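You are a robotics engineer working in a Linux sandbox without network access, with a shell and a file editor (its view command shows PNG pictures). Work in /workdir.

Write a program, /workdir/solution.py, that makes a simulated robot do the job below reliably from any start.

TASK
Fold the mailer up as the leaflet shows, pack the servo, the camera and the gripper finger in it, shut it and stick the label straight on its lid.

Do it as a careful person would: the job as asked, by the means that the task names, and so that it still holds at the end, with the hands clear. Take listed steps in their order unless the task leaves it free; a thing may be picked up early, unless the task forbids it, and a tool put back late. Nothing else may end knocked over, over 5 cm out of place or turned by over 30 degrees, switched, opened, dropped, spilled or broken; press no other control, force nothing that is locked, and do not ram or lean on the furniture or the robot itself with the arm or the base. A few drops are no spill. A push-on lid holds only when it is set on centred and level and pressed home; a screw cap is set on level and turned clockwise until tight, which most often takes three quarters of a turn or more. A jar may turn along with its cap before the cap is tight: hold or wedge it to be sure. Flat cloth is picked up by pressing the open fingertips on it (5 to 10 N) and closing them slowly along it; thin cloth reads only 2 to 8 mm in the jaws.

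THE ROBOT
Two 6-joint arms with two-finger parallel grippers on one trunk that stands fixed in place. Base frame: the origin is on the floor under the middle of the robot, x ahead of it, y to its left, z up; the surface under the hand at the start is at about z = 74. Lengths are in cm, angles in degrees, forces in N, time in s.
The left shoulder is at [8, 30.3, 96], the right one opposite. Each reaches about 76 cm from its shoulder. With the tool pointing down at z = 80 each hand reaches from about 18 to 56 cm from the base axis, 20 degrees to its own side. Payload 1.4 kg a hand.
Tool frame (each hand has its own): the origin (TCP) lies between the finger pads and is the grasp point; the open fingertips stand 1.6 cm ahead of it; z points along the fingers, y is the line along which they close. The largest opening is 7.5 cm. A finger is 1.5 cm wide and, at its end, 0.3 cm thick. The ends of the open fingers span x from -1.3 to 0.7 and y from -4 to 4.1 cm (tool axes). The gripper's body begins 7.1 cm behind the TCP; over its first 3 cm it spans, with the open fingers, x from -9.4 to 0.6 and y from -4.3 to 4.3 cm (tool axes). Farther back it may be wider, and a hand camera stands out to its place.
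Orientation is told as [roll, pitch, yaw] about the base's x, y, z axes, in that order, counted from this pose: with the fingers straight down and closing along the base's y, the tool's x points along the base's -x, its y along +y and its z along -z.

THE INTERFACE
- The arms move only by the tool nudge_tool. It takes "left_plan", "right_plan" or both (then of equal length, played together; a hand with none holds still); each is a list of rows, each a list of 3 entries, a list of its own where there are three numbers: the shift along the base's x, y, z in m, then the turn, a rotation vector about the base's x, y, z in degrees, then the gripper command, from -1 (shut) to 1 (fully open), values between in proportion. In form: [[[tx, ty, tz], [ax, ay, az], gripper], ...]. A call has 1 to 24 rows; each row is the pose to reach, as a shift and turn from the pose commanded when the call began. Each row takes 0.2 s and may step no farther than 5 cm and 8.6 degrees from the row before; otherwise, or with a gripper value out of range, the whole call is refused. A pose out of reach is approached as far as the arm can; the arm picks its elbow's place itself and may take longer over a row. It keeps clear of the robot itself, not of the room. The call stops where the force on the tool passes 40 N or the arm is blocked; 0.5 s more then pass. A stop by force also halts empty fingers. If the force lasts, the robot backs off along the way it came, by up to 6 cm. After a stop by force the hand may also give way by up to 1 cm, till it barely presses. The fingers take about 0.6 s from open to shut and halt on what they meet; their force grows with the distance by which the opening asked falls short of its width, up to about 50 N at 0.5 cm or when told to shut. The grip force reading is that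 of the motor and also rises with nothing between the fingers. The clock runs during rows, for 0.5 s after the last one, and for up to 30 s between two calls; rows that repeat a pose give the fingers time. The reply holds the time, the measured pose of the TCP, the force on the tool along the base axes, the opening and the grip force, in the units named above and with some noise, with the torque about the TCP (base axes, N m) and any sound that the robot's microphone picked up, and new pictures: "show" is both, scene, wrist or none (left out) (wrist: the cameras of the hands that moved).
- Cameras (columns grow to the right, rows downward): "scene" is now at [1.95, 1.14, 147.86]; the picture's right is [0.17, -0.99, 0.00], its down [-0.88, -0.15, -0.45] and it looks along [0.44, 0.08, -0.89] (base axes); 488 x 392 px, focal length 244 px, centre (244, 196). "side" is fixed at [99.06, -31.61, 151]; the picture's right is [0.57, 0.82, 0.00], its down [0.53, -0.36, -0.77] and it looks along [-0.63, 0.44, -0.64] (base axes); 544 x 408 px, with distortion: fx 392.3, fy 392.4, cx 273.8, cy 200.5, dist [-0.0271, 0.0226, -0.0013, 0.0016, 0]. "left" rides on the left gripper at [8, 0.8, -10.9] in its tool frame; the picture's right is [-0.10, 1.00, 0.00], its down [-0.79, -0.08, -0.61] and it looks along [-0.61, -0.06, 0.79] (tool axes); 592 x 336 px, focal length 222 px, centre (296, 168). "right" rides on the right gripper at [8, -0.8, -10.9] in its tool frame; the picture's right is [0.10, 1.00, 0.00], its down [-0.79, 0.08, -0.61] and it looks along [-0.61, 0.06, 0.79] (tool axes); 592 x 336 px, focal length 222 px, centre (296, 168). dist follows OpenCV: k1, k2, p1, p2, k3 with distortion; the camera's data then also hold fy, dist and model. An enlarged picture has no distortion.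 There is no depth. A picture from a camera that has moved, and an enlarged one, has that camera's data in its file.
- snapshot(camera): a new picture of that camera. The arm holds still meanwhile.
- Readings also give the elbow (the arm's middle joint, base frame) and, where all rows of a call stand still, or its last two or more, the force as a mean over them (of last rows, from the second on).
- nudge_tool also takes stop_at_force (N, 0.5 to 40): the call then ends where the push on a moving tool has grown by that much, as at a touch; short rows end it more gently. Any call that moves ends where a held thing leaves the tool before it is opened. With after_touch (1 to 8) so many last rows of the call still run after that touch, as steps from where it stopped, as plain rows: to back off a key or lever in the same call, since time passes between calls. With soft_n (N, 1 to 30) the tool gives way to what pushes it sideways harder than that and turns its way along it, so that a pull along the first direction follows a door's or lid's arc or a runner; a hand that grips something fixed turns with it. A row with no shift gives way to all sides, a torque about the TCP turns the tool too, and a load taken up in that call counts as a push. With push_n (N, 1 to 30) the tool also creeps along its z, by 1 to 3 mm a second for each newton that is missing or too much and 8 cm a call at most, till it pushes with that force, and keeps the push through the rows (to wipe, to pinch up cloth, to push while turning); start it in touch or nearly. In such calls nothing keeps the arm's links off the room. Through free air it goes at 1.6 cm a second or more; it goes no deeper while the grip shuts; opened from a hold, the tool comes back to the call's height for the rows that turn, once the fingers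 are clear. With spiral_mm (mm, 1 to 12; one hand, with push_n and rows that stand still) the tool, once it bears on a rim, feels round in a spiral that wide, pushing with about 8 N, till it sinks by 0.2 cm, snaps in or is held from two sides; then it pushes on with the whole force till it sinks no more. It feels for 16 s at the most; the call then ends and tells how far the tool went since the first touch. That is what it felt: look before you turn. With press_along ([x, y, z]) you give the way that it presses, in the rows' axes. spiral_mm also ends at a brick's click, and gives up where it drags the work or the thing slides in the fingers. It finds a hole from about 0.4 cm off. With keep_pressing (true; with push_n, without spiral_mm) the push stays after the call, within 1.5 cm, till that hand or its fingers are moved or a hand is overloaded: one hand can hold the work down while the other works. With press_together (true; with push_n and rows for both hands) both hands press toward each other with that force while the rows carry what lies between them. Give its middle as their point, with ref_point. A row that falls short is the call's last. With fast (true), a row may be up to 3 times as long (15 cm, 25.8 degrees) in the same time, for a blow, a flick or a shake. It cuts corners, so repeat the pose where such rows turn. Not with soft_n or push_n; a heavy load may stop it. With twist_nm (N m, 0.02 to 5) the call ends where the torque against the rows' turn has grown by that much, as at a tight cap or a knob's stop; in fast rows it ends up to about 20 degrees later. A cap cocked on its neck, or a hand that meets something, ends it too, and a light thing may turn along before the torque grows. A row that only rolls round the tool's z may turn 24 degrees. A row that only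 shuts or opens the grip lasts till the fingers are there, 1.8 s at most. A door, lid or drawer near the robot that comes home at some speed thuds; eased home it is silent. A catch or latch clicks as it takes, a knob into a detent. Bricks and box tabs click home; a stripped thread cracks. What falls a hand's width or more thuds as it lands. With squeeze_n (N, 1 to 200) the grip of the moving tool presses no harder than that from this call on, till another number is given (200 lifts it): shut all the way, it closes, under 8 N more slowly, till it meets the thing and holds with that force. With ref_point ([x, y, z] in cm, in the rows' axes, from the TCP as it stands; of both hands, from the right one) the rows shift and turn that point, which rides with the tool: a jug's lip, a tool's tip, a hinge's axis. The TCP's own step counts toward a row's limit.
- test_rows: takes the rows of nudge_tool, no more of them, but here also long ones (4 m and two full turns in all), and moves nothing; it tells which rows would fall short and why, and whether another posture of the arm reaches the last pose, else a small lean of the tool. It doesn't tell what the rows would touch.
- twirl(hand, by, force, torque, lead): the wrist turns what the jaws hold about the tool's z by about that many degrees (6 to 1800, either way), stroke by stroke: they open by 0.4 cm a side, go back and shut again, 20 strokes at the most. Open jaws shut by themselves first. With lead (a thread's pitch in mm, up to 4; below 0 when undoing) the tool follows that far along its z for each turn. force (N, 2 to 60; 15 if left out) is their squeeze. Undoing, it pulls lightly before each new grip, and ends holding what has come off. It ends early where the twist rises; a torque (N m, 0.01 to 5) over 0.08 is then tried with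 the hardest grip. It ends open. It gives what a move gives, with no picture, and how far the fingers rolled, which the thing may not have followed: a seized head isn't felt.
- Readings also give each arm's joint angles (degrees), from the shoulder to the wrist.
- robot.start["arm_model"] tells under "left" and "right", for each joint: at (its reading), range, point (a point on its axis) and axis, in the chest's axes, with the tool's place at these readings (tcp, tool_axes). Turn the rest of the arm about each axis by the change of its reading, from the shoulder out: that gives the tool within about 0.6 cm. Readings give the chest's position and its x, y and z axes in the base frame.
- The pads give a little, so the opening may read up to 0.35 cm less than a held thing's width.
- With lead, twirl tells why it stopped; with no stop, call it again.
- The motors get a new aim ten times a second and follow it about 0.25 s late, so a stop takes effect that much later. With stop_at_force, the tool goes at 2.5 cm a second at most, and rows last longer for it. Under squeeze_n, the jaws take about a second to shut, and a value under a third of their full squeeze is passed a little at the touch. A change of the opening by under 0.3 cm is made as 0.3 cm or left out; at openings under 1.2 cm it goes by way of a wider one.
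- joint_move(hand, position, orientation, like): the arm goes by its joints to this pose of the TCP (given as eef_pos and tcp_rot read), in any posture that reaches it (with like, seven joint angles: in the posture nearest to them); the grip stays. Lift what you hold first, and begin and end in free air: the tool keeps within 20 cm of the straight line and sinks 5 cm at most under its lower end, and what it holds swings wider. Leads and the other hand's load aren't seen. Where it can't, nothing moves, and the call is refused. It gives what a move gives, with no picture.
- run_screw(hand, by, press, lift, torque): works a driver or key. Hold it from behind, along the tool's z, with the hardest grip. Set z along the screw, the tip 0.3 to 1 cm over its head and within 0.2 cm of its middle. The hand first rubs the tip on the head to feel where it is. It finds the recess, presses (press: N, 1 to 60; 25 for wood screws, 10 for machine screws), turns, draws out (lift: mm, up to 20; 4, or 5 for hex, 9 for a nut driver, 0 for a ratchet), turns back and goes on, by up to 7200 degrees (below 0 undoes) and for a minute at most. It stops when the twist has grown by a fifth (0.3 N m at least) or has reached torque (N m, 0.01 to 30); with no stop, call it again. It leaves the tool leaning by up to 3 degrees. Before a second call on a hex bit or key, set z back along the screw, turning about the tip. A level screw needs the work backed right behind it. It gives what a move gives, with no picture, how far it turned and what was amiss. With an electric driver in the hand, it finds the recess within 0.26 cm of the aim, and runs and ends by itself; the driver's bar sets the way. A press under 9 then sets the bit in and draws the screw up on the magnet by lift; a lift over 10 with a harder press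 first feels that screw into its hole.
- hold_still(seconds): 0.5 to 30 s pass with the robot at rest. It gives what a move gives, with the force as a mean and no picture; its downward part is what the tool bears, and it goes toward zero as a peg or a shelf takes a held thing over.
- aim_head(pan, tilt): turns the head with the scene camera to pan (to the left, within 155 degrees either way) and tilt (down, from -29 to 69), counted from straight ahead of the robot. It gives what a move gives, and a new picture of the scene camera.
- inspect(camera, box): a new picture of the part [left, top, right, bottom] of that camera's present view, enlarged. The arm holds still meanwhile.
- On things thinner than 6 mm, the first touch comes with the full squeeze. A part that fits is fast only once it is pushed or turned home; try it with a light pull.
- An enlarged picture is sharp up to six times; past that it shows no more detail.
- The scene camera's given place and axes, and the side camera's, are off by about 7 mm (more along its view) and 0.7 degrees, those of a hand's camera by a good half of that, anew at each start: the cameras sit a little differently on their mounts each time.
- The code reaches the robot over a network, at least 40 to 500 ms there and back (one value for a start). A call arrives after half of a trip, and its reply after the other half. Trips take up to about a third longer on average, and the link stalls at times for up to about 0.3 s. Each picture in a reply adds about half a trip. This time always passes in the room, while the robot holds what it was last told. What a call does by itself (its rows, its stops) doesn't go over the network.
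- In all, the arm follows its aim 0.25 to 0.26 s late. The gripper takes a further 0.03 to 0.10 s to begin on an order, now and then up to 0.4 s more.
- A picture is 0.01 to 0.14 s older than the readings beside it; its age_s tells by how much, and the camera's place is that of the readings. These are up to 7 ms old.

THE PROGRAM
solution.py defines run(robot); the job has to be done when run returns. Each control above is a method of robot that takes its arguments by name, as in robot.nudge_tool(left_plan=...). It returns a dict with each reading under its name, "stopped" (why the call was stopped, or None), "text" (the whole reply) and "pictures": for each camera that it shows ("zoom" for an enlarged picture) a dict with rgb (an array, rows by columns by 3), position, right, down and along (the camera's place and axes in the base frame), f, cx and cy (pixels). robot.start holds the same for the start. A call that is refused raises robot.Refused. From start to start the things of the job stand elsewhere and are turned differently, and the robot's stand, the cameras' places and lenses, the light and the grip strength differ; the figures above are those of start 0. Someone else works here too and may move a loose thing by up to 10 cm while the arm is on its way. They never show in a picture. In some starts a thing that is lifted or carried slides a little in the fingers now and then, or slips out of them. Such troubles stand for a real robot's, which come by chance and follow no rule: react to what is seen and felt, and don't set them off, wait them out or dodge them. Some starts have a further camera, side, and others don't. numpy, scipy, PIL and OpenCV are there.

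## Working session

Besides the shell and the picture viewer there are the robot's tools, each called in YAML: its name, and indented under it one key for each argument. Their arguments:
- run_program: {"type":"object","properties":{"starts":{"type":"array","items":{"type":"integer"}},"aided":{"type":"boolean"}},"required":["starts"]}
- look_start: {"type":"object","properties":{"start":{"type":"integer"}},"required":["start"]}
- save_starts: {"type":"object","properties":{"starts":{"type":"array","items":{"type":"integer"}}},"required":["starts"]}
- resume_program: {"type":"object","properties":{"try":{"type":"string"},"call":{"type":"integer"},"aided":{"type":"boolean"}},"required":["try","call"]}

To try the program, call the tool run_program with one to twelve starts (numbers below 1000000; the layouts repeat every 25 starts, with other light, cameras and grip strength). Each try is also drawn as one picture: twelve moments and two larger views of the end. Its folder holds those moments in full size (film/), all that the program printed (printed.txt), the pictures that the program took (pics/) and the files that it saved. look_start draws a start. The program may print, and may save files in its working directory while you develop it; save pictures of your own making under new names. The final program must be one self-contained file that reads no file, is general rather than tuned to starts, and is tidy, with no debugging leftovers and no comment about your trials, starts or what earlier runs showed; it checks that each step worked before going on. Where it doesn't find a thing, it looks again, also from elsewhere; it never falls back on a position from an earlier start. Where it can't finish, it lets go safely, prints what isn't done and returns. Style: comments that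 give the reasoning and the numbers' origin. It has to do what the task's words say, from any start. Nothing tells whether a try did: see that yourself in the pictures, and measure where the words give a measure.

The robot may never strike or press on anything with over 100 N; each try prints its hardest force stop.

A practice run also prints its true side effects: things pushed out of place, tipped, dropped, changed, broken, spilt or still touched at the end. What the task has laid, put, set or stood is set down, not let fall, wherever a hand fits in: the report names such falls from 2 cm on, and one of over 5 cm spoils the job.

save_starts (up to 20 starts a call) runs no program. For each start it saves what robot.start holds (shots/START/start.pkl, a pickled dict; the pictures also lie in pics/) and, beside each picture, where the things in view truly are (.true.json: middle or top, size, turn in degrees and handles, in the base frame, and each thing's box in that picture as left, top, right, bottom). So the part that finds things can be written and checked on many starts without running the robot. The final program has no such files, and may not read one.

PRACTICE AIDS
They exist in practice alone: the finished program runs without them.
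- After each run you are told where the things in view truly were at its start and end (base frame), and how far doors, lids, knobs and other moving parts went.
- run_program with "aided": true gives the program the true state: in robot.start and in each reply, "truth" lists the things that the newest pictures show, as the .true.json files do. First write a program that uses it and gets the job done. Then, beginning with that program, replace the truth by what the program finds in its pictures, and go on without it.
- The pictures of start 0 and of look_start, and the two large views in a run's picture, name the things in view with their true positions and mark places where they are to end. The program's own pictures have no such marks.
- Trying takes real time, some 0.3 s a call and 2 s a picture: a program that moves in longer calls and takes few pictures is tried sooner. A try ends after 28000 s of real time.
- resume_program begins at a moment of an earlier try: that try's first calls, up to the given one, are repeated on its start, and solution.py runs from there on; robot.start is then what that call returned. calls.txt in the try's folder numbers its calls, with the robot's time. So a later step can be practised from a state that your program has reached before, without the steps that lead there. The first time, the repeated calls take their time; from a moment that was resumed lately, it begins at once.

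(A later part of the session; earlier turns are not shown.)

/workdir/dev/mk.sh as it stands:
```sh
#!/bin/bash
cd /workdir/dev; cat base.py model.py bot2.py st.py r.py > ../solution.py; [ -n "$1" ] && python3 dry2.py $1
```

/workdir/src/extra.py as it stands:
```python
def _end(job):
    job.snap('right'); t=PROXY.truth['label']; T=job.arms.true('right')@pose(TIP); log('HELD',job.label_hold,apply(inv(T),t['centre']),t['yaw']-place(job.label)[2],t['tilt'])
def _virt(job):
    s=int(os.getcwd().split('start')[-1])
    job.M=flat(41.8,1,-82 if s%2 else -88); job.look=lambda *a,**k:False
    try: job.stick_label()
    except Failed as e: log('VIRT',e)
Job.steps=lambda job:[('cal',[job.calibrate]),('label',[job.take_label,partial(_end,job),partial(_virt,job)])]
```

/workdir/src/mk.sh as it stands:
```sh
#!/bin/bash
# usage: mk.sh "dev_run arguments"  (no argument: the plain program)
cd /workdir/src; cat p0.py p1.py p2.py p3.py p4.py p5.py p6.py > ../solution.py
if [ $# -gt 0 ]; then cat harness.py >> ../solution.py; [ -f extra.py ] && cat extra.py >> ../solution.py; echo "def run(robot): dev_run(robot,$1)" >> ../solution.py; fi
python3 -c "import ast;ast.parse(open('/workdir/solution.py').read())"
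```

```bash
cd /workdir/src; mv extra.py /tmp/extra_label.py; ./mk.sh "tries=3"; python3 dry.py "[0,19,6,9]" -q 2>&1 | tail -40; cp -r /workdir/src /workdir/src_bak_115
```

```text
#### layout 0
   stroke [ 29.7   6.8 -85. ] -> [ 40.   2. -90.]
   take servo (0, 22, -1.2)
   take camera (180, 22, -1.2)
   take gripper finger (180, 43, 3)
   ok 291 508 work [ 40.   2. -90.]
#### layout 19
   take gripper finger (180, 20)
   aside gripper finger [  47.3   25.9 -160. ] -> [ 45.  30. 180.]
   stroke [  36.    -4.1 -108. ] -> [ 40.  -4. -90.]
   take servo (180, 29, -0.1)
   take camera (180, 22, -1.2)
   take gripper finger (180, 43, 3)
   ok 303 524 work [ 40.  -4. -90.]
#### layout 6
   take camera (0, 20)
   aside camera [48.5 21.3 25. ] -> [51. 24.  0.]
   take servo (0, 20)
   aside servo [ 30.7  17.1 -54. ] -> [33. 38.  0.]
   stroke [  40.1   -6.8 -117. ] -> [ 40.  -4. -90.]
   take servo (0, 22, -1.2)
   take camera (0, 22, -1.2)
   take gripper finger (0, 20, -1.6)
   ok 314 542 work [ 40.  -4. -90.]
   LEANS {('sticking the label on', 308, 'r'): 3}
#### layout 9
   stroke [  41.5   -2.2 -100. ] -> [ 40.  -3. -90.]
   take servo (0, -5)
   aside servo [28.5 40.4 28. ] -> [33. 40.  0.]
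   take servo (0, 22, -1.2)
   take camera (180, 22, -1.2)
   take gripper finger (0, 20, -1.6)
   ok 304 524 work [ 40.  -3. -90.]
```

run_program:
  starts: [250,269,256,311,296,228,233,227,241,237,222,239]
  aided: true

```text
start 250: the program ran to its end; ended at 866 s after 459 calls; force stops 2, the hardest at 43 N; side effects: none; picture: runs/115_start250/film.png
truly, at the start (base frame, cm): mailer middle [29.7, 6.8, 74.1], turned -85.0 degrees; servo middle [48.8, 37.9, 74.9], turned -69.0 degrees; mailer inside top [30.1, 6.8, 74.3], turned -85.0 degrees; camera middle [38.9, 36.8, 74.9], turned -149.0 degrees; gripper finger middle [41.4, 46.7, 74.9], turned -156.0 degrees; label middle [41.7, -27.7, 81.5], turned -99.0 degrees; mailer right outer wall middle [30.8, -6.4, 74.1], turned to 0.0 degrees (shut 90.0, open 0.0); mailer front wall middle [20.2, 5.9, 74.1], turned to 0.0 degrees (shut 90.0, open 0.0); mailer right front ear middle [21.4, -6.3, 74.1], turned to 0.0 degrees (shut 90.0, open 0.0); mailer right wall top middle [31.2, -10.1, 74.1], turned to 0.0 degrees (shut 90.0, open 0.0); mailer back wall middle [39.2, 7.6, 74.1], turned to -0.0 degrees (shut 90.0, open 0.0); mailer right back ear middle [40.1, -4.6, 74.1], turned to 0.0 degrees (shut 90.0, open 0.0); mailer left inner wall middle [27.8, 27.4, 74.1], turned to 0.0 degrees (shut 90.0, open 0.0); mailer right inner wall middle [31.5, -13.8, 74.1], turned to 0.0 degrees (shut 90.0, open 0.0); mailer left wall top middle [28.1, 23.7, 74.1], turned to 0.0 degrees (shut 90.0, open 0.0); mailer left front ear middle [19.2, 18.1, 74.1], turned to 0.0 degrees (shut 90.0, open 0.0)
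truly, at the end (base frame, cm): mailer middle [42.0, 1.4, 74.1], turned -81.0 degrees; servo middle [40.5, 6.4, 75.2], turned 11.0 degrees; mailer inside top [42.4, 1.4, 74.3], turned -81.0 degrees; camera middle [42.4, -3.4, 75.2], turned -170.0 degrees; gripper finger middle [41.8, 0.9, 75.2], turned -169.0 degrees; label middle [42.7, -0.8, 80.9], turned -80.0 degrees; label feeder middle [46.0, -28.4, 77.7], turned -99.0 degrees; mailer left wall top middle [40.5, 10.8, 81.0], turned to 88.9 degrees (shut 90.0, open 0.0); mailer left front ear middle [37.1, 10.2, 77.5], turned to 89.6 degrees (shut 90.0, open 0.0); mailer left outer wall middle [40.4, 11.1, 77.6], turned to 89.6 degrees (shut 90.0, open 0.0); mailer left lid wing middle [40.7, 10.0, 78.2], turned to 88.6 degrees (shut 90.0, open 0.0); mailer left inner wall middle [40.5, 10.4, 77.6], turned to 90.9 degrees (shut 90.0, open 0.0); mailer left back ear middle [43.8, 11.3, 77.4], turned to 89.6 degrees (shut 90.0, open 0.0); mailer right wall top middle [43.5, -8.0, 81.0], turned to 82.1 degrees (shut 90.0, open 0.0); mailer right front ear middle [40.1, -8.6, 77.5], turned to 89.6 degrees (shut 90.0, open 0.0); mailer right outer wall middle [43.5, -8.4, 77.6], turned to 89.7 degrees (shut 90.0, open 0.0)
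truly, parts that move: mailer right outer wall turns from 90 (shut) to 0 (open) degrees: 0 at the start, -0.1 to 90.4 on the way, 89.7 at the end; mailer front wall turns from 90 (shut) to 0 (open) degrees: 0 at the start, 0 to 149.8 on the way, 89.2 at the end; mailer right front ear turns from 90 (shut) to 0 (open) degrees: 0 at the start, -36.1 to 172 on the way, 89.6 at the end; mailer right wall top turns from 90 (shut) to 0 (open) degrees: 0 at the start, -2.2 to 85.4 on the way, 82.1 at the end; mailer back wall turns from 90 (shut) to 0 (open) degrees: -0 at the start, -0.1 to 91.4 on the way, 91.1 at the end; mailer right back ear turns from 90 (shut) to 0 (open) degrees: 0 at the start, 0 to 172 on the way, 89.6 at the end; mailer left inner wall turns from 90 (shut) to 0 (open) degrees: 0 at the start, 0 to 139.9 on the way, 90.9 at the end; mailer right inner wall turns from 90 (shut) to 0 (open) degrees: 0 at the start, 0 to 129.3 on the way, 97.3 at the end

start 269: the program ran to its end; ended at 752 s after 437 calls; force stops 0; side effects: none; picture: runs/115_start269/film.png
truly, at the start (base frame, cm): mailer middle [36.0, -4.2, 74.1], turned -108.0 degrees; servo middle [52.2, 34.7, 74.9], turned -130.0 degrees; mailer inside top [36.4, -4.3, 74.3], turned -108.0 degrees; camera middle [34.4, 29.0, 74.9], turned -117.0 degrees; gripper finger middle [47.3, 25.9, 74.9], turned -160.0 degrees; label middle [50.7, -32.7, 81.5], turned -81.0 degrees; mailer right outer wall middle [32.0, -16.8, 74.1], turned to 0.0 degrees (shut 90.0, open 0.0); mailer right wall top middle [30.8, -20.3, 74.1], turned to 0.0 degrees (shut 90.0, open 0.0); mailer right front ear middle [23.3, -12.9, 74.1], turned to -0.0 degrees (shut 90.0, open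 0.0); mailer front wall middle [27.0, -1.2, 74.1], turned to 0.0 degrees (shut 90.0, open 0.0); mailer right back ear middle [41.2, -18.7, 74.1], turned to 0.0 degrees (shut 90.0, open 0.0); mailer right inner wall middle [29.7, -23.8, 74.1], turned to 0.0 degrees (shut 90.0, open 0.0); mailer back wall middle [45.1, -7.1, 74.1], turned to -0.0 degrees (shut 90.0, open 0.0); mailer right lid wing middle [50.6, -20.7, 74.1], turned to 0.0 degrees (shut 90.0, open 0.0); mailer left outer wall middle [40.1, 8.4, 74.1], turned to 0.0 degrees (shut 90.0, open 0.0); mailer left front ear middle [30.9, 10.4, 74.1], turned to -0.0 degrees (shut 90.0, open 0.0)
truly, at the end (base frame, cm): mailer middle [42.6, 2.1, 74.1], turned -81.0 degrees; servo middle [40.2, 6.5, 75.2], turned -173.0 degrees; mailer inside top [43.0, 2.1, 74.3], turned -81.0 degrees; camera middle [42.7, -2.9, 75.2], turned -174.0 degrees; gripper finger middle [42.2, 1.6, 75.2], turned -171.0 degrees; label middle [43.5, -0.4, 80.9], turned -81.0 degrees; mailer left wall top middle [41.1, 11.5, 81.0], turned to 88.9 degrees (shut 90.0, open 0.0); mailer left front ear middle [37.8, 11.0, 77.5], turned to 89.5 degrees (shut 90.0, open 0.0); label feeder middle [55.0, -32.0, 77.7], turned -81.0 degrees; mailer left outer wall middle [41.1, 11.8, 77.6], turned to 89.6 degrees (shut 90.0, open 0.0); mailer left lid wing middle [41.3, 10.8, 78.2], turned to 88.4 degrees (shut 90.0, open 0.0); mailer left inner wall middle [41.2, 11.1, 77.6], turned to 91.2 degrees (shut 90.0, open 0.0); mailer left back ear middle [44.4, 12.0, 77.4], turned to 89.6 degrees (shut 90.0, open 0.0); mailer right wall top middle [44.0, -7.3, 81.0], turned to 88.1 degrees (shut 90.0, open 0.0); mailer right front ear middle [40.7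, -7.8, 77.5], turned to 89.6 degrees (shut 90.0, open 0.0); mailer right outer wall middle [44.1, -7.7, 77.6], turned to 89.6 degrees (shut 90.0, open 0.0)
truly, parts that move: mailer right outer wall turns from 90 (shut) to 0 (open) degrees: 0 at the start, -0.1 to 90.4 on the way, 89.6 at the end; mailer right wall top turns from 90 (shut) to 0 (open) degrees: 0 at the start, -2.4 to 90.8 on the way, 88.1 at the end; mailer right front ear turns from 90 (shut) to 0 (open) degrees: -0 at the start, -41.5 to 172 on the way, 89.6 at the end; mailer front wall turns from 90 (shut) to 0 (open) degrees: 0 at the start, 0 to 151.3 on the way, 89.3 at the end; mailer right back ear turns from 90 (shut) to 0 (open) degrees: 0 at the start, 0 to 172 on the way, 89.6 at the end; mailer right inner wall turns from 90 (shut) to 0 (open) degrees: 0 at the start, 0 to 133.7 on the way, 92 at the end; mailer back wall turns from 90 (shut) to 0 (open) degrees: -0 at the start, -0.1 to 91.3 on the way, 91.1 at the end; mailer right lid wing turns from 90 (shut) to 0 (open) degrees: 0 at the start, -3.1 to 96.2 on the way, 88.3 at the end

start 256: the program ran to its end; ended at 853 s after 434 calls; force stops 0; side effects: none; picture: runs/115_start256/film.png
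truly, at the start (base frame, cm): mailer middle [40.1, -6.8, 74.1], turned -117.0 degrees; servo middle [30.7, 17.1, 74.9], turned -54.0 degrees; mailer inside top [40.4, -7.0, 74.3], turned -117.0 degrees; camera middle [48.5, 21.3, 74.9], turned 25.0 degrees; gripper finger middle [40.1, 31.6, 74.9], turned -34.0 degrees; label middle [46.0, -45.5, 81.5], turned -68.0 degrees; mailer right front ear middle [26.1, -13.5, 74.1], turned to -0.0 degrees (shut 90.0, open 0.0); mailer right outer wall middle [34.1, -18.6, 74.1], turned to 0.0 degrees (shut 90.0, open 0.0); mailer right wall top middle [32.4, -22.0, 74.1], turned to 0.0 degrees (shut 90.0, open 0.0); mailer front wall middle [31.6, -2.5, 74.1], turned to 0.0 degrees (shut 90.0, open 0.0); mailer right inner wall middle [30.7, -25.2, 74.1], turned to 0.0 degrees (shut 90.0, open 0.0); mailer left front ear middle [37.2, 8.4, 74.1], turned to -0.0 degrees (shut 90.0, open 0.0); mailer right back ear middle [42.9, -22.0, 74.1], turned to 0.0 degrees (shut 90.0, open 0.0); mailer back wall middle [48.6, -11.2, 74.1], turned to -0.0 degrees (shut 90.0, open 0.0); mailer left outer wall middle [46.1, 5.0, 74.1], turned to 0.0 degrees (shut 90.0, open 0.0); mailer left wall top middle [47.8, 8.3, 74.1], turned to 0.0 degrees (shut 90.0, open 0.0)
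truly, at the end (base frame, cm): mailer middle [41.3, 1.0, 74.1], turned -83.0 degrees; servo middle [39.6, 6.1, 75.2], turned 8.0 degrees; mailer inside top [41.7, 1.1, 74.3], turned -83.0 degrees; camera middle [41.5, -3.8, 75.2], turned 7.0 degrees; gripper finger middle [41.9, 0.7, 75.2], turned 7.0 degrees; label middle [41.9, -1.0, 81.0], turned -84.0 degrees; label feeder middle [50.0, -43.9, 77.7], turned -68.0 degrees; mailer left wall top middle [40.0, 10.5, 81.0], turned to 89.0 degrees (shut 90.0, open 0.0); mailer left front ear middle [36.6, 10.0, 77.5], turned to 89.6 degrees (shut 90.0, open 0.0); mailer left outer wall middle [40.0, 10.8, 77.6], turned to 89.6 degrees (shut 90.0, open 0.0); mailer right wall top middle [42.5, -8.4, 81.0], turned to 89.1 degrees (shut 90.0, open 0.0); mailer left lid wing middle [40.2, 9.7, 78.2], turned to 89.0 degrees (shut 90.0, open 0.0); mailer left inner wall middle [40.1, 10.1, 77.6], turned to 90.5 degrees (shut 90.0, open 0.0); mailer right front ear middle [39.1, -8.8, 77.5], turned to 89.6 degrees (shut 90.0, open 0.0); light switch rocker middle [60.0, 48.4, 119.3], turned to 7.0 degrees (shut -7.0, open 7.0); mailer left back ear middle [43.3, 10.9, 77.4], turned to 89.6 degrees (shut 90.0, open 0.0)
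truly, parts that move: mailer right front ear turns from 90 (shut) to 0 (open) degrees: -0 at the start, -54.9 to 172 on the way, 89.6 at the end; mailer right outer wall turns from 90 (shut) to 0 (open) degrees: 0 at the start, -0.1 to 90.5 on the way, 89.6 at the end; mailer right wall top turns from 90 (shut) to 0 (open) degrees: 0 at the start, -2.2 to 91.4 on the way, 89.1 at the end; mailer front wall turns from 90 (shut) to 0 (open) degrees: 0 at the start, 0 to 155.3 on the way, 89.3 at the end; mailer right inner wall turns from 90 (shut) to 0 (open) degrees: 0 at the start, 0 to 136.5 on the way, 90.4 at the end; mailer left front ear turns from 90 (shut) to 0 (open) degrees: -0 at the start, -54.9 to 172 on the way, 89.6 at the end; mailer right back ear turns from 90 (shut) to 0 (open) degrees: 0 at the start, 0 to 172 on the way, 89.6 at the end; mailer back wall turns from 90 (shut) to 0 (open) degrees: -0 at the start, -0 to 91.1 on the way, 91.1 at the end

start 311: the program ran to its end; ended at 754 s after 454 calls; force stops 0; side effects: none; picture: runs/115_start311/film.png
truly, at the start (base frame, cm): mailer middle [33.0, -9.2, 74.1], turned -96.0 degrees; servo middle [38.5, 22.0, 74.9], turned 145.0 degrees; mailer inside top [33.4, -9.2, 74.3], turned -96.0 degrees; camera middle [47.9, 11.9, 74.9], turned 33.0 degrees; gripper finger middle [20.4, 11.2, 74.9], turned -14.0 degrees; label middle [37.0, -49.2, 81.5], turned -83.0 degrees; mailer left wall top middle [34.8, 7.7, 74.1], turned to 0.0 degrees (shut 90.0, open 0.0); mailer left inner wall middle [35.1, 11.4, 74.1], turned to 0.0 degrees (shut 90.0, open 0.0); mailer right outer wall middle [31.7, -22.4, 74.1], turned to 0.0 degrees (shut 90.0, open 0.0); mailer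 left outer wall middle [34.4, 4.0, 74.1], turned to 0.0 degrees (shut 90.0, open 0.0); mailer right wall top middle [31.3, -26.1, 74.1], turned to 0.0 degrees (shut 90.0, open 0.0); mailer right back ear middle [41.2, -22.3, 74.1], turned to 0.0 degrees (shut 90.0, open 0.0); mailer left front ear middle [24.9, 4.0, 74.1], turned to -0.0 degrees (shut 90.0, open 0.0); mailer right inner wall middle [30.9, -29.7, 74.1], turned to 0.0 degrees (shut 90.0, open 0.0); mailer right front ear middle [22.4, -20.4, 74.1], turned to -0.0 degrees (shut 90.0, open 0.0); mailer left back ear middle [43.7, 2.0, 74.1], turned to 0.0 degrees (shut 90.0, open 0.0)
truly, at the end (base frame, cm): mailer middle [41.8, 1.4, 74.1], turned -82.0 degrees; servo middle [39.9, 5.6, 75.2], turned -173.0 degrees; mailer inside top [42.2, 1.5, 74.3], turned -82.0 degrees; camera middle [42.1, -3.4, 75.2], turned 6.0 degrees; gripper finger middle [42.3, 1.1, 75.2], turned 7.0 degrees; label middle [42.8, -0.7, 81.0], turned -83.0 degrees; label feeder middle [41.2, -48.7, 77.7], turned -83.0 degrees; light switch rocker middle [55.0, 48.4, 119.3], turned to 7.0 degrees (shut -7.0, open 7.0); mailer left wall top middle [40.6, 10.9, 81.0], turned to 89.1 degrees (shut 90.0, open 0.0); mailer left front ear middle [37.2, 10.4, 77.5], turned to 89.6 degrees (shut 90.0, open 0.0); mailer left outer wall middle [40.5, 11.2, 77.6], turned to 89.6 degrees (shut 90.0, open 0.0); mailer left lid wing middle [40.7, 10.1, 78.2], turned to 88.8 degrees (shut 90.0, open 0.0); mailer left inner wall middle [40.6, 10.5, 77.6], turned to 90.6 degrees (shut 90.0, open 0.0); mailer right wall top middle [43.1, -8.0, 81.0], turned to 88.7 degrees (shut 90.0, open 0.0); mailer right front ear middle [39.7, -8.5,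 77.5], turned to 89.6 degrees (shut 90.0, open 0.0); mailer left back ear middle [43.9, 11.3, 77.4], turned to 89.6 degrees (shut 90.0, open 0.0)
truly, parts that move: mailer left wall top turns from 90 (shut) to 0 (open) degrees: 0 at the start, -1.9 to 91 on the way, 89.1 at the end; mailer left inner wall turns from 90 (shut) to 0 (open) degrees: 0 at the start, 0 to 139.3 on the way, 90.6 at the end; mailer right outer wall turns from 90 (shut) to 0 (open) degrees: 0 at the start, -0.1 to 90.4 on the way, 89.6 at the end; mailer left outer wall turns from 90 (shut) to 0 (open) degrees: 0 at the start, -0.1 to 90.4 on the way, 89.6 at the end; mailer right wall top turns from 90 (shut) to 0 (open) degrees: 0 at the start, -1.5 to 90.7 on the way, 88.7 at the end; mailer right back ear turns from 90 (shut) to 0 (open) degrees: 0 at the start, 0 to 172 on the way, 89.6 at the end; mailer left front ear turns from 90 (shut) to 0 (open) degrees: -0 at the start, -75.2 to 172 on the way, 89.6 at the end; mailer right inner wall turns from 90 (shut) to 0 (open) degrees: 0 at the start, -0.1 to 136.1 on the way, 91.6 at the end

start 296: the program ran to its end; ended at 1014 s after 565 calls; force stops 1, the hardest at 42 N; side effects: none; picture: runs/115_start296/film.png
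truly, at the start (base frame, cm): mailer middle [53.3, -4.4, 74.1], turned 141.0 degrees; servo middle [58.1, 19.0, 74.9], turned 118.0 degrees; mailer inside top [53.0, -4.7, 74.3], turned 141.0 degrees; camera middle [44.2, 28.8, 74.9], turned 86.0 degrees; gripper finger middle [34.3, 21.2, 74.9], turned 70.0 degrees; label middle [40.0, -48.2, 81.5], turned -77.0 degrees; mailer right lid wing middle [32.6, -12.2, 74.1], turned to 0.0 degrees (shut 90.0, open 0.0); mailer lid middle [41.4, -19.2, 74.1], turned to -0.0 degrees (shut 90.0, open 0.0); mailer tuck flap middle [35.8, -26.2, 74.1], turned to -0.0 degrees (shut 90.0, open 0.0); mailer right back ear middle [37.8, -4.1, 74.1], turned to 0.0 degrees (shut 90.0, open 0.0); mailer back wall middle [47.3, -11.9, 74.1], turned to -0.0 degrees (shut 90.0, open 0.0); mailer right outer wall middle [43.0, 3.9, 74.1], turned to 0.0 degrees (shut 90.0, open 0.0); mailer left lid wing middle [50.1, -26.3, 74.1], turned to 0.0 degrees (shut 90.0, open 0.0); mailer right wall top middle [40.1, 6.2, 74.1], turned to 0.0 degrees (shut 90.0, open 0.0); mailer right inner wall middle [37.2, 8.5, 74.1], turned to 0.0 degrees (shut 90.0, open 0.0); mailer left back ear middle [56.9, -19.5, 74.1], turned to 0.0 degrees (shut 90.0, open 0.0)
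truly, at the end (base frame, cm): mailer middle [42.3, 0.2, 74.1], turned -83.0 degrees; servo middle [40.3, 4.3, 75.2], turned -176.0 degrees; mailer inside top [42.7, 0.3, 74.3], turned -83.0 degrees; camera middle [41.5, -4.9, 75.2], turned 5.0 degrees; gripper finger middle [43.0, -0.1, 75.2], turned 7.0 degrees; label middle [43.0, -2.3, 81.0], turned -83.0 degrees; label feeder middle [44.1, -47.3, 77.7], turned -77.0 degrees; mailer left wall top middle [41.2, 9.7, 81.0], turned to 88.2 degrees (shut 90.0, open 0.0); mailer left front ear middle [37.8, 9.3, 77.5], turned to 89.5 degrees (shut 90.0, open 0.0); mailer left outer wall middle [41.2, 10.0, 77.6], turned to 89.6 degrees (shut 90.0, open 0.0); mailer right wall top middle [43.5, -9.2, 81.0], turned to 87.6 degrees (shut 90.0, open 0.0); mailer left lid wing middle [41.4, 8.9, 78.2], turned to 88.9 degrees (shut 90.0, open 0.0); mailer left inner wall middle [41.3, 9.3, 77.6], turned to 91.4 degrees (shut 90.0, open 0.0); mailer right front ear middle [40.1, -9.6, 77.5], turned to 89.6 degrees (shut 90.0, open 0.0); mailer left back ear middle [44.5, 10.1, 77.4], turned to 89.6 degrees (shut 90.0, open 0.0); light switch rocker middle [60.0, 53.4, 119.3], turned to 7.0 degrees (shut -7.0, open 7.0)
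truly, parts that move: mailer right lid wing turns from 90 (shut) to 0 (open) degrees: 0 at the start, -3 to 95 on the way, 88.1 at the end; mailer lid turns from 90 (shut) to 0 (open) degrees: -0 at the start, -1.1 to 91.1 on the way, 91.1 at the end; mailer tuck flap turns from 90 (shut) to 0 (open) degrees: -0 at the start, -0.9 to 121.7 on the way, 88.5 at the end; mailer right back ear turns from 90 (shut) to 0 (open) degrees: 0 at the start, -0.1 to 172 on the way, 89.6 at the end; mailer back wall turns from 90 (shut) to 0 (open) degrees: -0 at the start, -0 to 91.4 on the way, 91.1 at the end; mailer right outer wall turns from 90 (shut) to 0 (open) degrees: 0 at the start, -0.1 to 90.4 on the way, 89.6 at the end; mailer left lid wing turns from 90 (shut) to 0 (open) degrees: 0 at the start, -0.3 to 95.4 on the way, 88.9 at the end; mailer right wall top turns from 90 (shut) to 0 (open) degrees: 0 at the start, -1.7 to 90.5 on the way, 87.6 at the end
Trouble with the left wall: the left wall's tabs did not click home.

start 228: the program ran to its end; ended at 796 s after 420 calls; force stops 0; side effects: none; picture: runs/115_start228/film.png
truly, at the start (base frame, cm): mailer middle [35.7, 3.3, 74.1], turned -99.0 degrees; servo middle [50.4, 47.1, 74.9], turned 143.0 degrees; mailer inside top [36.1, 3.2, 74.3], turned -99.0 degrees; camera middle [39.7, 33.0, 74.9], turned 81.0 degrees; gripper finger middle [39.8, 43.7, 74.9], turned 123.0 degrees; label middle [54.6, -33.5, 81.5], turned -64.0 degrees; mailer right front ear middle [24.5, -7.3, 74.1], turned to -0.0 degrees (shut 90.0, open 0.0); mailer front wall middle [26.3, 4.8, 74.1], turned to 0.0 degrees (shut 90.0, open 0.0); mailer right outer wall middle [33.6, -9.8, 74.1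], turned to 0.0 degrees (shut 90.0, open 0.0); mailer right wall top middle [33.0, -13.5, 74.1], turned to 0.0 degrees (shut 90.0, open 0.0); mailer right inner wall middle [32.4, -17.1, 74.1], turned to 0.0 degrees (shut 90.0, open 0.0); mailer right back ear middle [43.1, -10.3, 74.1], turned to 0.0 degrees (shut 90.0, open 0.0); mailer left front ear middle [28.3, 16.9, 74.1], turned to -0.0 degrees (shut 90.0, open 0.0); mailer back wall middle [45.1, 1.8, 74.1], turned to -0.0 degrees (shut 90.0, open 0.0); mailer left inner wall middle [38.9, 23.7, 74.1], turned to 0.0 degrees (shut 90.0, open 0.0); mailer left wall top middle [38.4, 20.1, 74.1], turned to 0.0 degrees (shut 90.0, open 0.0)
truly, at the end (base frame, cm): mailer middle [42.4, 2.0, 74.1], turned -81.0 degrees; servo middle [40.7, 6.5, 75.2], turned -175.0 degrees; mailer inside top [42.8, 2.0, 74.3], turned -81.0 degrees; camera middle [42.8, -2.7, 75.2], turned 7.0 degrees; gripper finger middle [43.0, 1.7, 75.2], turned 10.0 degrees; label middle [44.2, -0.2, 81.0], turned -81.0 degrees; mailer left wall top middle [40.9, 11.4, 81.0], turned to 89.4 degrees (shut 90.0, open 0.0); mailer left front ear middle [37.5, 10.8, 77.5], turned to 89.6 degrees (shut 90.0, open 0.0); mailer left outer wall middle [40.8, 11.7, 77.6], turned to 89.6 degrees (shut 90.0, open 0.0); mailer left lid wing middle [41.1, 10.6, 78.2], turned to 88.8 degrees (shut 90.0, open 0.0); mailer left inner wall middle [40.9, 11.0, 77.6], turned to 90.3 degrees (shut 90.0, open 0.0); mailer left back ear middle [44.2, 11.9, 77.4], turned to 89.6 degrees (shut 90.0, open 0.0); mailer right wall top middle [44.0, -7.4, 81.0], turned to 87.0 degrees (shut 90.0, open 0.0); mailer right front ear middle [40.6, -8.0, 77.5], turned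 to 89.6 degrees (shut 90.0, open 0.0); label feeder middle [58.5, -31.6, 77.7], turned -64.0 degrees; mailer right outer wall middle [44.0, -7.7, 77.6], turned to 89.6 degrees (shut 90.0, open 0.0)
truly, parts that move: mailer right front ear turns from 90 (shut) to 0 (open) degrees: -0 at the start, -44.5 to 172 on the way, 89.6 at the end; mailer front wall turns from 90 (shut) to 0 (open) degrees: 0 at the start, 0 to 152.2 on the way, 89.3 at the end; mailer right outer wall turns from 90 (shut) to 0 (open) degrees: 0 at the start, -0.1 to 90.4 on the way, 89.6 at the end; mailer right wall top turns from 90 (shut) to 0 (open) degrees: 0 at the start, -2 to 89.3 on the way, 87 at the end; mailer right inner wall turns from 90 (shut) to 0 (open) degrees: 0 at the start, 0 to 135.7 on the way, 92.8 at the end; mailer right back ear turns from 90 (shut) to 0 (open) degrees: 0 at the start, 0 to 172 on the way, 89.6 at the end; mailer left front ear turns from 90 (shut) to 0 (open) degrees: -0 at the start, -44.5 to 172 on the way, 89.6 at the end; mailer back wall turns from 90 (shut) to 0 (open) degrees: -0 at the start, -0 to 91.3 on the way, 91.1 at the end

start 233: the program ran to its end; ended at 777 s after 443 calls; force stops 0; side effects: none; picture: runs/115_start233/film.png
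truly, at the start (base frame, cm): mailer middle [34.5, -18.1, 74.1], turned -77.0 degrees; servo middle [39.2, 15.8, 74.9], turned 118.0 degrees; mailer inside top [34.9, -18.0, 74.3], turned -77.0 degrees; camera middle [44.5, 23.9, 74.9], turned -2.0 degrees; gripper finger middle [52.7, 11.8, 74.9], turned 35.0 degrees; label middle [54.9, -36.8, 81.5], turned -113.0 degrees; mailer left inner wall middle [30.0, 2.1, 74.1], turned to 0.0 degrees (shut 90.0, open 0.0); mailer left wall top middle [30.8, -1.5, 74.1], turned to 0.0 degrees (shut 90.0, open 0.0); mailer front wall middle [25.2, -20.2, 74.1], turned to 0.0 degrees (shut 90.0, open 0.0); mailer right outer wall middle [37.4, -31.0, 74.1], turned to 0.0 degrees (shut 90.0, open 0.0); mailer left outer wall middle [31.6, -5.1, 74.1], turned to 0.0 degrees (shut 90.0, open 0.0); mailer right front ear middle [28.0, -32.1, 74.1], turned to -0.0 degrees (shut 90.0, open 0.0); mailer back wall middle [43.9, -16.0, 74.1], turned to -0.0 degrees (shut 90.0, open 0.0); mailer left front ear middle [22.6, -8.2, 74.1], turned to -0.0 degrees (shut 90.0, open 0.0); mailer right wall top middle [38.3, -34.6, 74.1], turned to 0.0 degrees (shut 90.0, open 0.0); mailer right back ear middle [46.4, -28.0, 74.1], turned to 0.0 degrees (shut 90.0, open 0.0)
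truly, at the end (base frame, cm): mailer middle [41.0, 1.7, 74.1], turned -79.0 degrees; servo middle [38.8, 5.8, 75.2], turned -174.0 degrees; mailer inside top [41.3, 1.8, 74.3], turned -79.0 degrees; camera middle [41.4, -3.1, 75.2], turned 9.0 degrees; gripper finger middle [42.1, 1.3, 75.2], turned 10.0 degrees; label middle [41.8, -0.5, 80.9], turned -78.0 degrees; mailer left wall top middle [39.1, 11.0, 81.0], turned to 88.3 degrees (shut 90.0, open 0.0); mailer left front ear middle [35.7, 10.4, 77.5], turned to 89.5 degrees (shut 90.0, open 0.0); mailer left outer wall middle [39.0, 11.4, 77.6], turned to 89.6 degrees (shut 90.0, open 0.0); mailer left lid wing middle [39.3, 10.3, 78.2], turned to 88.4 degrees (shut 90.0, open 0.0); mailer left inner wall middle [39.2, 10.7, 77.6], turned to 91.8 degrees (shut 90.0, open 0.0); mailer left back ear middle [42.4, 11.7, 77.4], turned to 89.6 degrees (shut 90.0, open 0.0); light switch rocker middle [60.0, 48.4, 119.3], turned to 7.0 degrees (shut -7.0, open 7.0); mailer right wall top middle [42.8, -7.6, 81.0], turned to 89.0 degrees (shut 90.0, open 0.0); mailer right front ear middle [39.4, -8.3, 77.5], turned to 89.5 degrees (shut 90.0, open 0.0); label feeder middle [58.9, -38.5, 77.7], turned -113.0 degrees
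truly, parts that move: mailer left inner wall turns from 90 (shut) to 0 (open) degrees: 0 at the start, 0 to 139.7 on the way, 91.8 at the end; mailer left wall top turns from 90 (shut) to 0 (open) degrees: 0 at the start, -2.2 to 90.5 on the way, 88.3 at the end; mailer front wall turns from 90 (shut) to 0 (open) degrees: 0 at the start, 0 to 160.1 on the way, 89.3 at the end; mailer right outer wall turns from 90 (shut) to 0 (open) degrees: 0 at the start, -0.1 to 90.4 on the way, 89.6 at the end; mailer left outer wall turns from 90 (shut) to 0 (open) degrees: 0 at the start, -0.1 to 90.4 on the way, 89.6 at the end; mailer right front ear turns from 90 (shut) to 0 (open) degrees: -0 at the start, -71.8 to 172 on the way, 89.5 at the end; mailer back wall turns from 90 (shut) to 0 (open) degrees: -0 at the start, -0.1 to 91.1 on the way, 91.1 at the end; mailer left front ear turns from 90 (shut) to 0 (open) degrees: -0 at the start, -71.8 to 172 on the way, 89.5 at the end

start 227: the program ran to its end; ended at 400 s after 177 calls; force stops 0; side effects: spares box front is still touched; picture: runs/115_start227/film.png
truly, at the start (base frame, cm): mailer middle [47.7, -8.1, 74.1], turned 33.0 degrees; servo middle [38.4, 31.2, 74.9], turned 81.0 degrees; mailer inside top [47.4, -7.7, 74.3], turned 33.0 degrees; camera middle [51.1, 39.9, 74.9], turned 95.0 degrees; gripper finger middle [62.5, 33.0, 74.9], turned 26.0 degrees; label middle [65.7, -31.1, 81.5], turned -82.0 degrees; mailer left back ear middle [32.3, -6.9, 74.1], turned to 0.0 degrees (shut 90.0, open 0.0); mailer left lid wing middle [27.9, 1.7, 74.1], turned to 0.0 degrees (shut 90.0, open 0.0); mailer left wall top middle [33.4, -17.4, 74.1], turned to -0.0 degrees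 (shut 90.0, open 0.0); mailer left outer wall middle [36.6, -15.3, 74.1], turned to -0.0 degrees (shut 90.0, open 0.0); mailer left inner wall middle [30.4, -19.4, 74.1], turned to -0.0 degrees (shut 90.0, open 0.0); mailer back wall middle [42.4, -0.1, 74.1], turned to -0.0 degrees (shut 90.0, open 0.0); mailer lid middle [37.3, 7.8, 74.1], turned to -0.0 degrees (shut 90.0, open 0.0); mailer tuck flap middle [32.4, 15.3, 74.1], turned to -0.0 degrees (shut 90.0, open 0.0); mailer left front ear middle [42.5, -22.7, 74.1], turned to -0.0 degrees (shut 90.0, open 0.0); mailer right lid wing middle [46.7, 14.0, 74.1], turned to 0.0 degrees (shut 90.0, open 0.0)
truly, at the end (base frame, cm): mailer middle [41.2, 3.4, 74.2], turned -85.0 degrees; servo middle [40.5, 36.0, 74.9], turned 2.0 degrees; mailer inside top [41.6, 3.5, 74.3], turned -85.0 degrees; camera middle [51.1, 39.9, 74.9], turned 95.0 degrees; gripper finger middle [62.5, 33.0, 74.9], turned 26.0 degrees; label middle [65.7, -31.1, 81.5], turned -82.0 degrees; mailer right front ear middle [34.7, -9.2, 77.3], turned to -22.9 degrees (shut 90.0, open 0.0); mailer front wall middle [34.7, 2.9, 77.5], turned to 83.2 degrees (shut 90.0, open 0.0); mailer left front ear middle [32.3, 14.5, 77.2], turned to -32.3 degrees (shut 90.0, open 0.0); mailer left outer wall middle [40.1, 16.6, 74.2], turned to 0.4 degrees (shut 90.0, open 0.0); mailer right outer wall middle [42.4, -9.8, 74.4], turned to 3.4 degrees (shut 90.0, open 0.0); mailer right wall top middle [42.7, -13.5, 74.6], turned to 0.9 degrees (shut 90.0, open 0.0); mailer left wall top middle [39.8, 20.3, 74.2], turned to 0.4 degrees (shut 90.0, open 0.0); mailer right inner wall middle [42.9, -15.8, 77.3], turned to 50.0 degrees (shut 90.0, open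 0.0); mailer left inner wall middle [39.5, 23.3, 76.3], turned to 38.6 degrees (shut 90.0, open 0.0); mailer back wall middle [50.8, 4.2, 74.2], turned to -0.1 degrees (shut 90.0, open 0.0)
truly, parts that move: mailer left back ear turns from 90 (shut) to 0 (open) degrees: 0 at the start, 0 to 0.2 on the way, 0.2 at the end; mailer left lid wing turns from 90 (shut) to 0 (open) degrees: 0 at the start, 0 to 0.2 on the way, 0.1 at the end; mailer left wall top turns from 90 (shut) to 0 (open) degrees: -0 at the start, -0.8 to 10.7 on the way, 0.4 at the end; mailer left outer wall turns from 90 (shut) to 0 (open) degrees: -0 at the start, -0.1 to 0.7 on the way, 0.4 at the end; mailer left inner wall turns from 90 (shut) to 0 (open) degrees: -0 at the start, -0 to 81.3 on the way, 38.6 at the end; mailer back wall turns from 90 (shut) to 0 (open) degrees: -0 at the start, -0.1 to 0.3 on the way, -0.1 at the end; mailer lid turns from 90 (shut) to 0 (open) degrees: -0 at the start, -0 to -0 on the way, -0 at the end; mailer tuck flap turns from 90 (shut) to 0 (open) degrees: -0 at the start, -0 to 0.3 on the way, 0.3 at the end
STOP Failed('the right hand is held up')

start 241: the program ran to its end; ended at 786 s after 426 calls; force stops 0; side effects: none; picture: runs/115_start241/film.png
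truly, at the start (base frame, cm): mailer middle [47.6, -10.9, 74.1], turned -113.0 degrees; servo middle [41.4, 41.0, 74.9], turned 12.0 degrees; mailer inside top [48.0, -11.1, 74.3], turned -113.0 degrees; camera middle [39.4, 15.8, 74.9], turned 131.0 degrees; gripper finger middle [53.7, 34.1, 74.9], turned -50.0 degrees; label middle [56.3, -36.9, 81.5], turned -120.0 degrees; mailer right front ear middle [34.2, -18.6, 74.1], turned to -0.0 degrees (shut 90.0, open 0.0); mailer front wall middle [38.8, -7.3, 74.1], turned to 0.0 degrees (shut 90.0, open 0.0); mailer right outer wall middle [42.5, -23.1, 74.1], turned to 0.0 degrees (shut 90.0, open 0.0); mailer right wall top middle [41.1, -26.6, 74.1], turned to 0.0 degrees (shut 90.0, open 0.0); mailer right inner wall middle [39.7, -30.0, 74.1], turned to 0.0 degrees (shut 90.0, open 0.0); mailer left front ear middle [43.6, 4.0, 74.1], turned to -0.0 degrees (shut 90.0, open 0.0); mailer right back ear middle [51.6, -25.8, 74.1], turned to 0.0 degrees (shut 90.0, open 0.0); mailer back wall middle [56.5, -14.6, 74.1], turned to -0.0 degrees (shut 90.0, open 0.0); mailer left outer wall middle [52.7, 1.3, 74.1], turned to 0.0 degrees (shut 90.0, open 0.0); mailer left inner wall middle [55.6, 8.2, 74.1], turned to 0.0 degrees (shut 90.0, open 0.0)
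truly, at the end (base frame, cm): mailer middle [42.1, 0.6, 74.1], turned -80.0 degrees; servo middle [40.1, 5.4, 75.2], turned 9.0 degrees; mailer inside top [42.5, 0.7, 74.3], turned -80.0 degrees; camera middle [42.9, -4.5, 75.2], turned -169.0 degrees; gripper finger middle [42.6, -0.1, 75.2], turned 9.0 degrees; label middle [43.2, -1.9, 80.9], turned -79.0 degrees; mailer left wall top middle [40.4, 10.0, 81.0], turned to 88.6 degrees (shut 90.0, open 0.0); mailer left front ear middle [37.0, 9.4, 77.5], turned to 89.5 degrees (shut 90.0, open 0.0); mailer left outer wall middle [40.4, 10.3, 77.6], turned to 89.6 degrees (shut 90.0, open 0.0); mailer right wall top middle [43.8, -8.8, 81.0], turned to 88.7 degrees (shut 90.0, open 0.0); mailer right front ear middle [40.4, -9.4, 77.5], turned to 89.5 degrees (shut 90.0, open 0.0); mailer left inner wall middle [40.5, 9.6, 77.6], turned to 91.6 degrees (shut 90.0, open 0.0); mailer left lid wing middle [40.6, 9.2, 78.2], turned to 88.2 degrees (shut 90.0, open 0.0); mailer left back ear middle [43.7, 10.5, 77.4], turned to 89.6 degrees (shut 90.0, open 0.0); mailer right outer wall middle [43.8, -9.1, 77.6], turned to 89.6 degrees (shut 90.0, open 0.0); mailer right lid wing middle [43.7, -8.0, 78.2], turned to 88.8 degrees (shut 90.0, open 0.0)
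truly, parts that move: mailer right front ear turns from 90 (shut) to 0 (open) degrees: -0 at the start, -36.9 to 172 on the way, 89.5 at the end; mailer front wall turns from 90 (shut) to 0 (open) degrees: 0 at the start, 0 to 150 on the way, 89.3 at the end; mailer right outer wall turns from 90 (shut) to 0 (open) degrees: 0 at the start, -0.1 to 90.4 on the way, 89.6 at the end; mailer right wall top turns from 90 (shut) to 0 (open) degrees: 0 at the start, -2.3 to 91.1 on the way, 88.7 at the end; mailer right inner wall turns from 90 (shut) to 0 (open) degrees: 0 at the start, 0 to 134.5 on the way, 91 at the end; mailer left front ear turns from 90 (shut) to 0 (open) degrees: -0 at the start, -36.9 to 172 on the way, 89.5 at the end; mailer right back ear turns from 90 (shut) to 0 (open) degrees: 0 at the start, 0 to 172 on the way, 89.6 at the end; mailer back wall turns from 90 (shut) to 0 (open) degrees: -0 at the start, -0.1 to 91.1 on the way, 91.1 at the end

start 237: the program ran to its end; ended at 1209 s after 581 calls; force stops 1, the hardest at 42 N; side effects: none; picture: runs/115_start237/film.png
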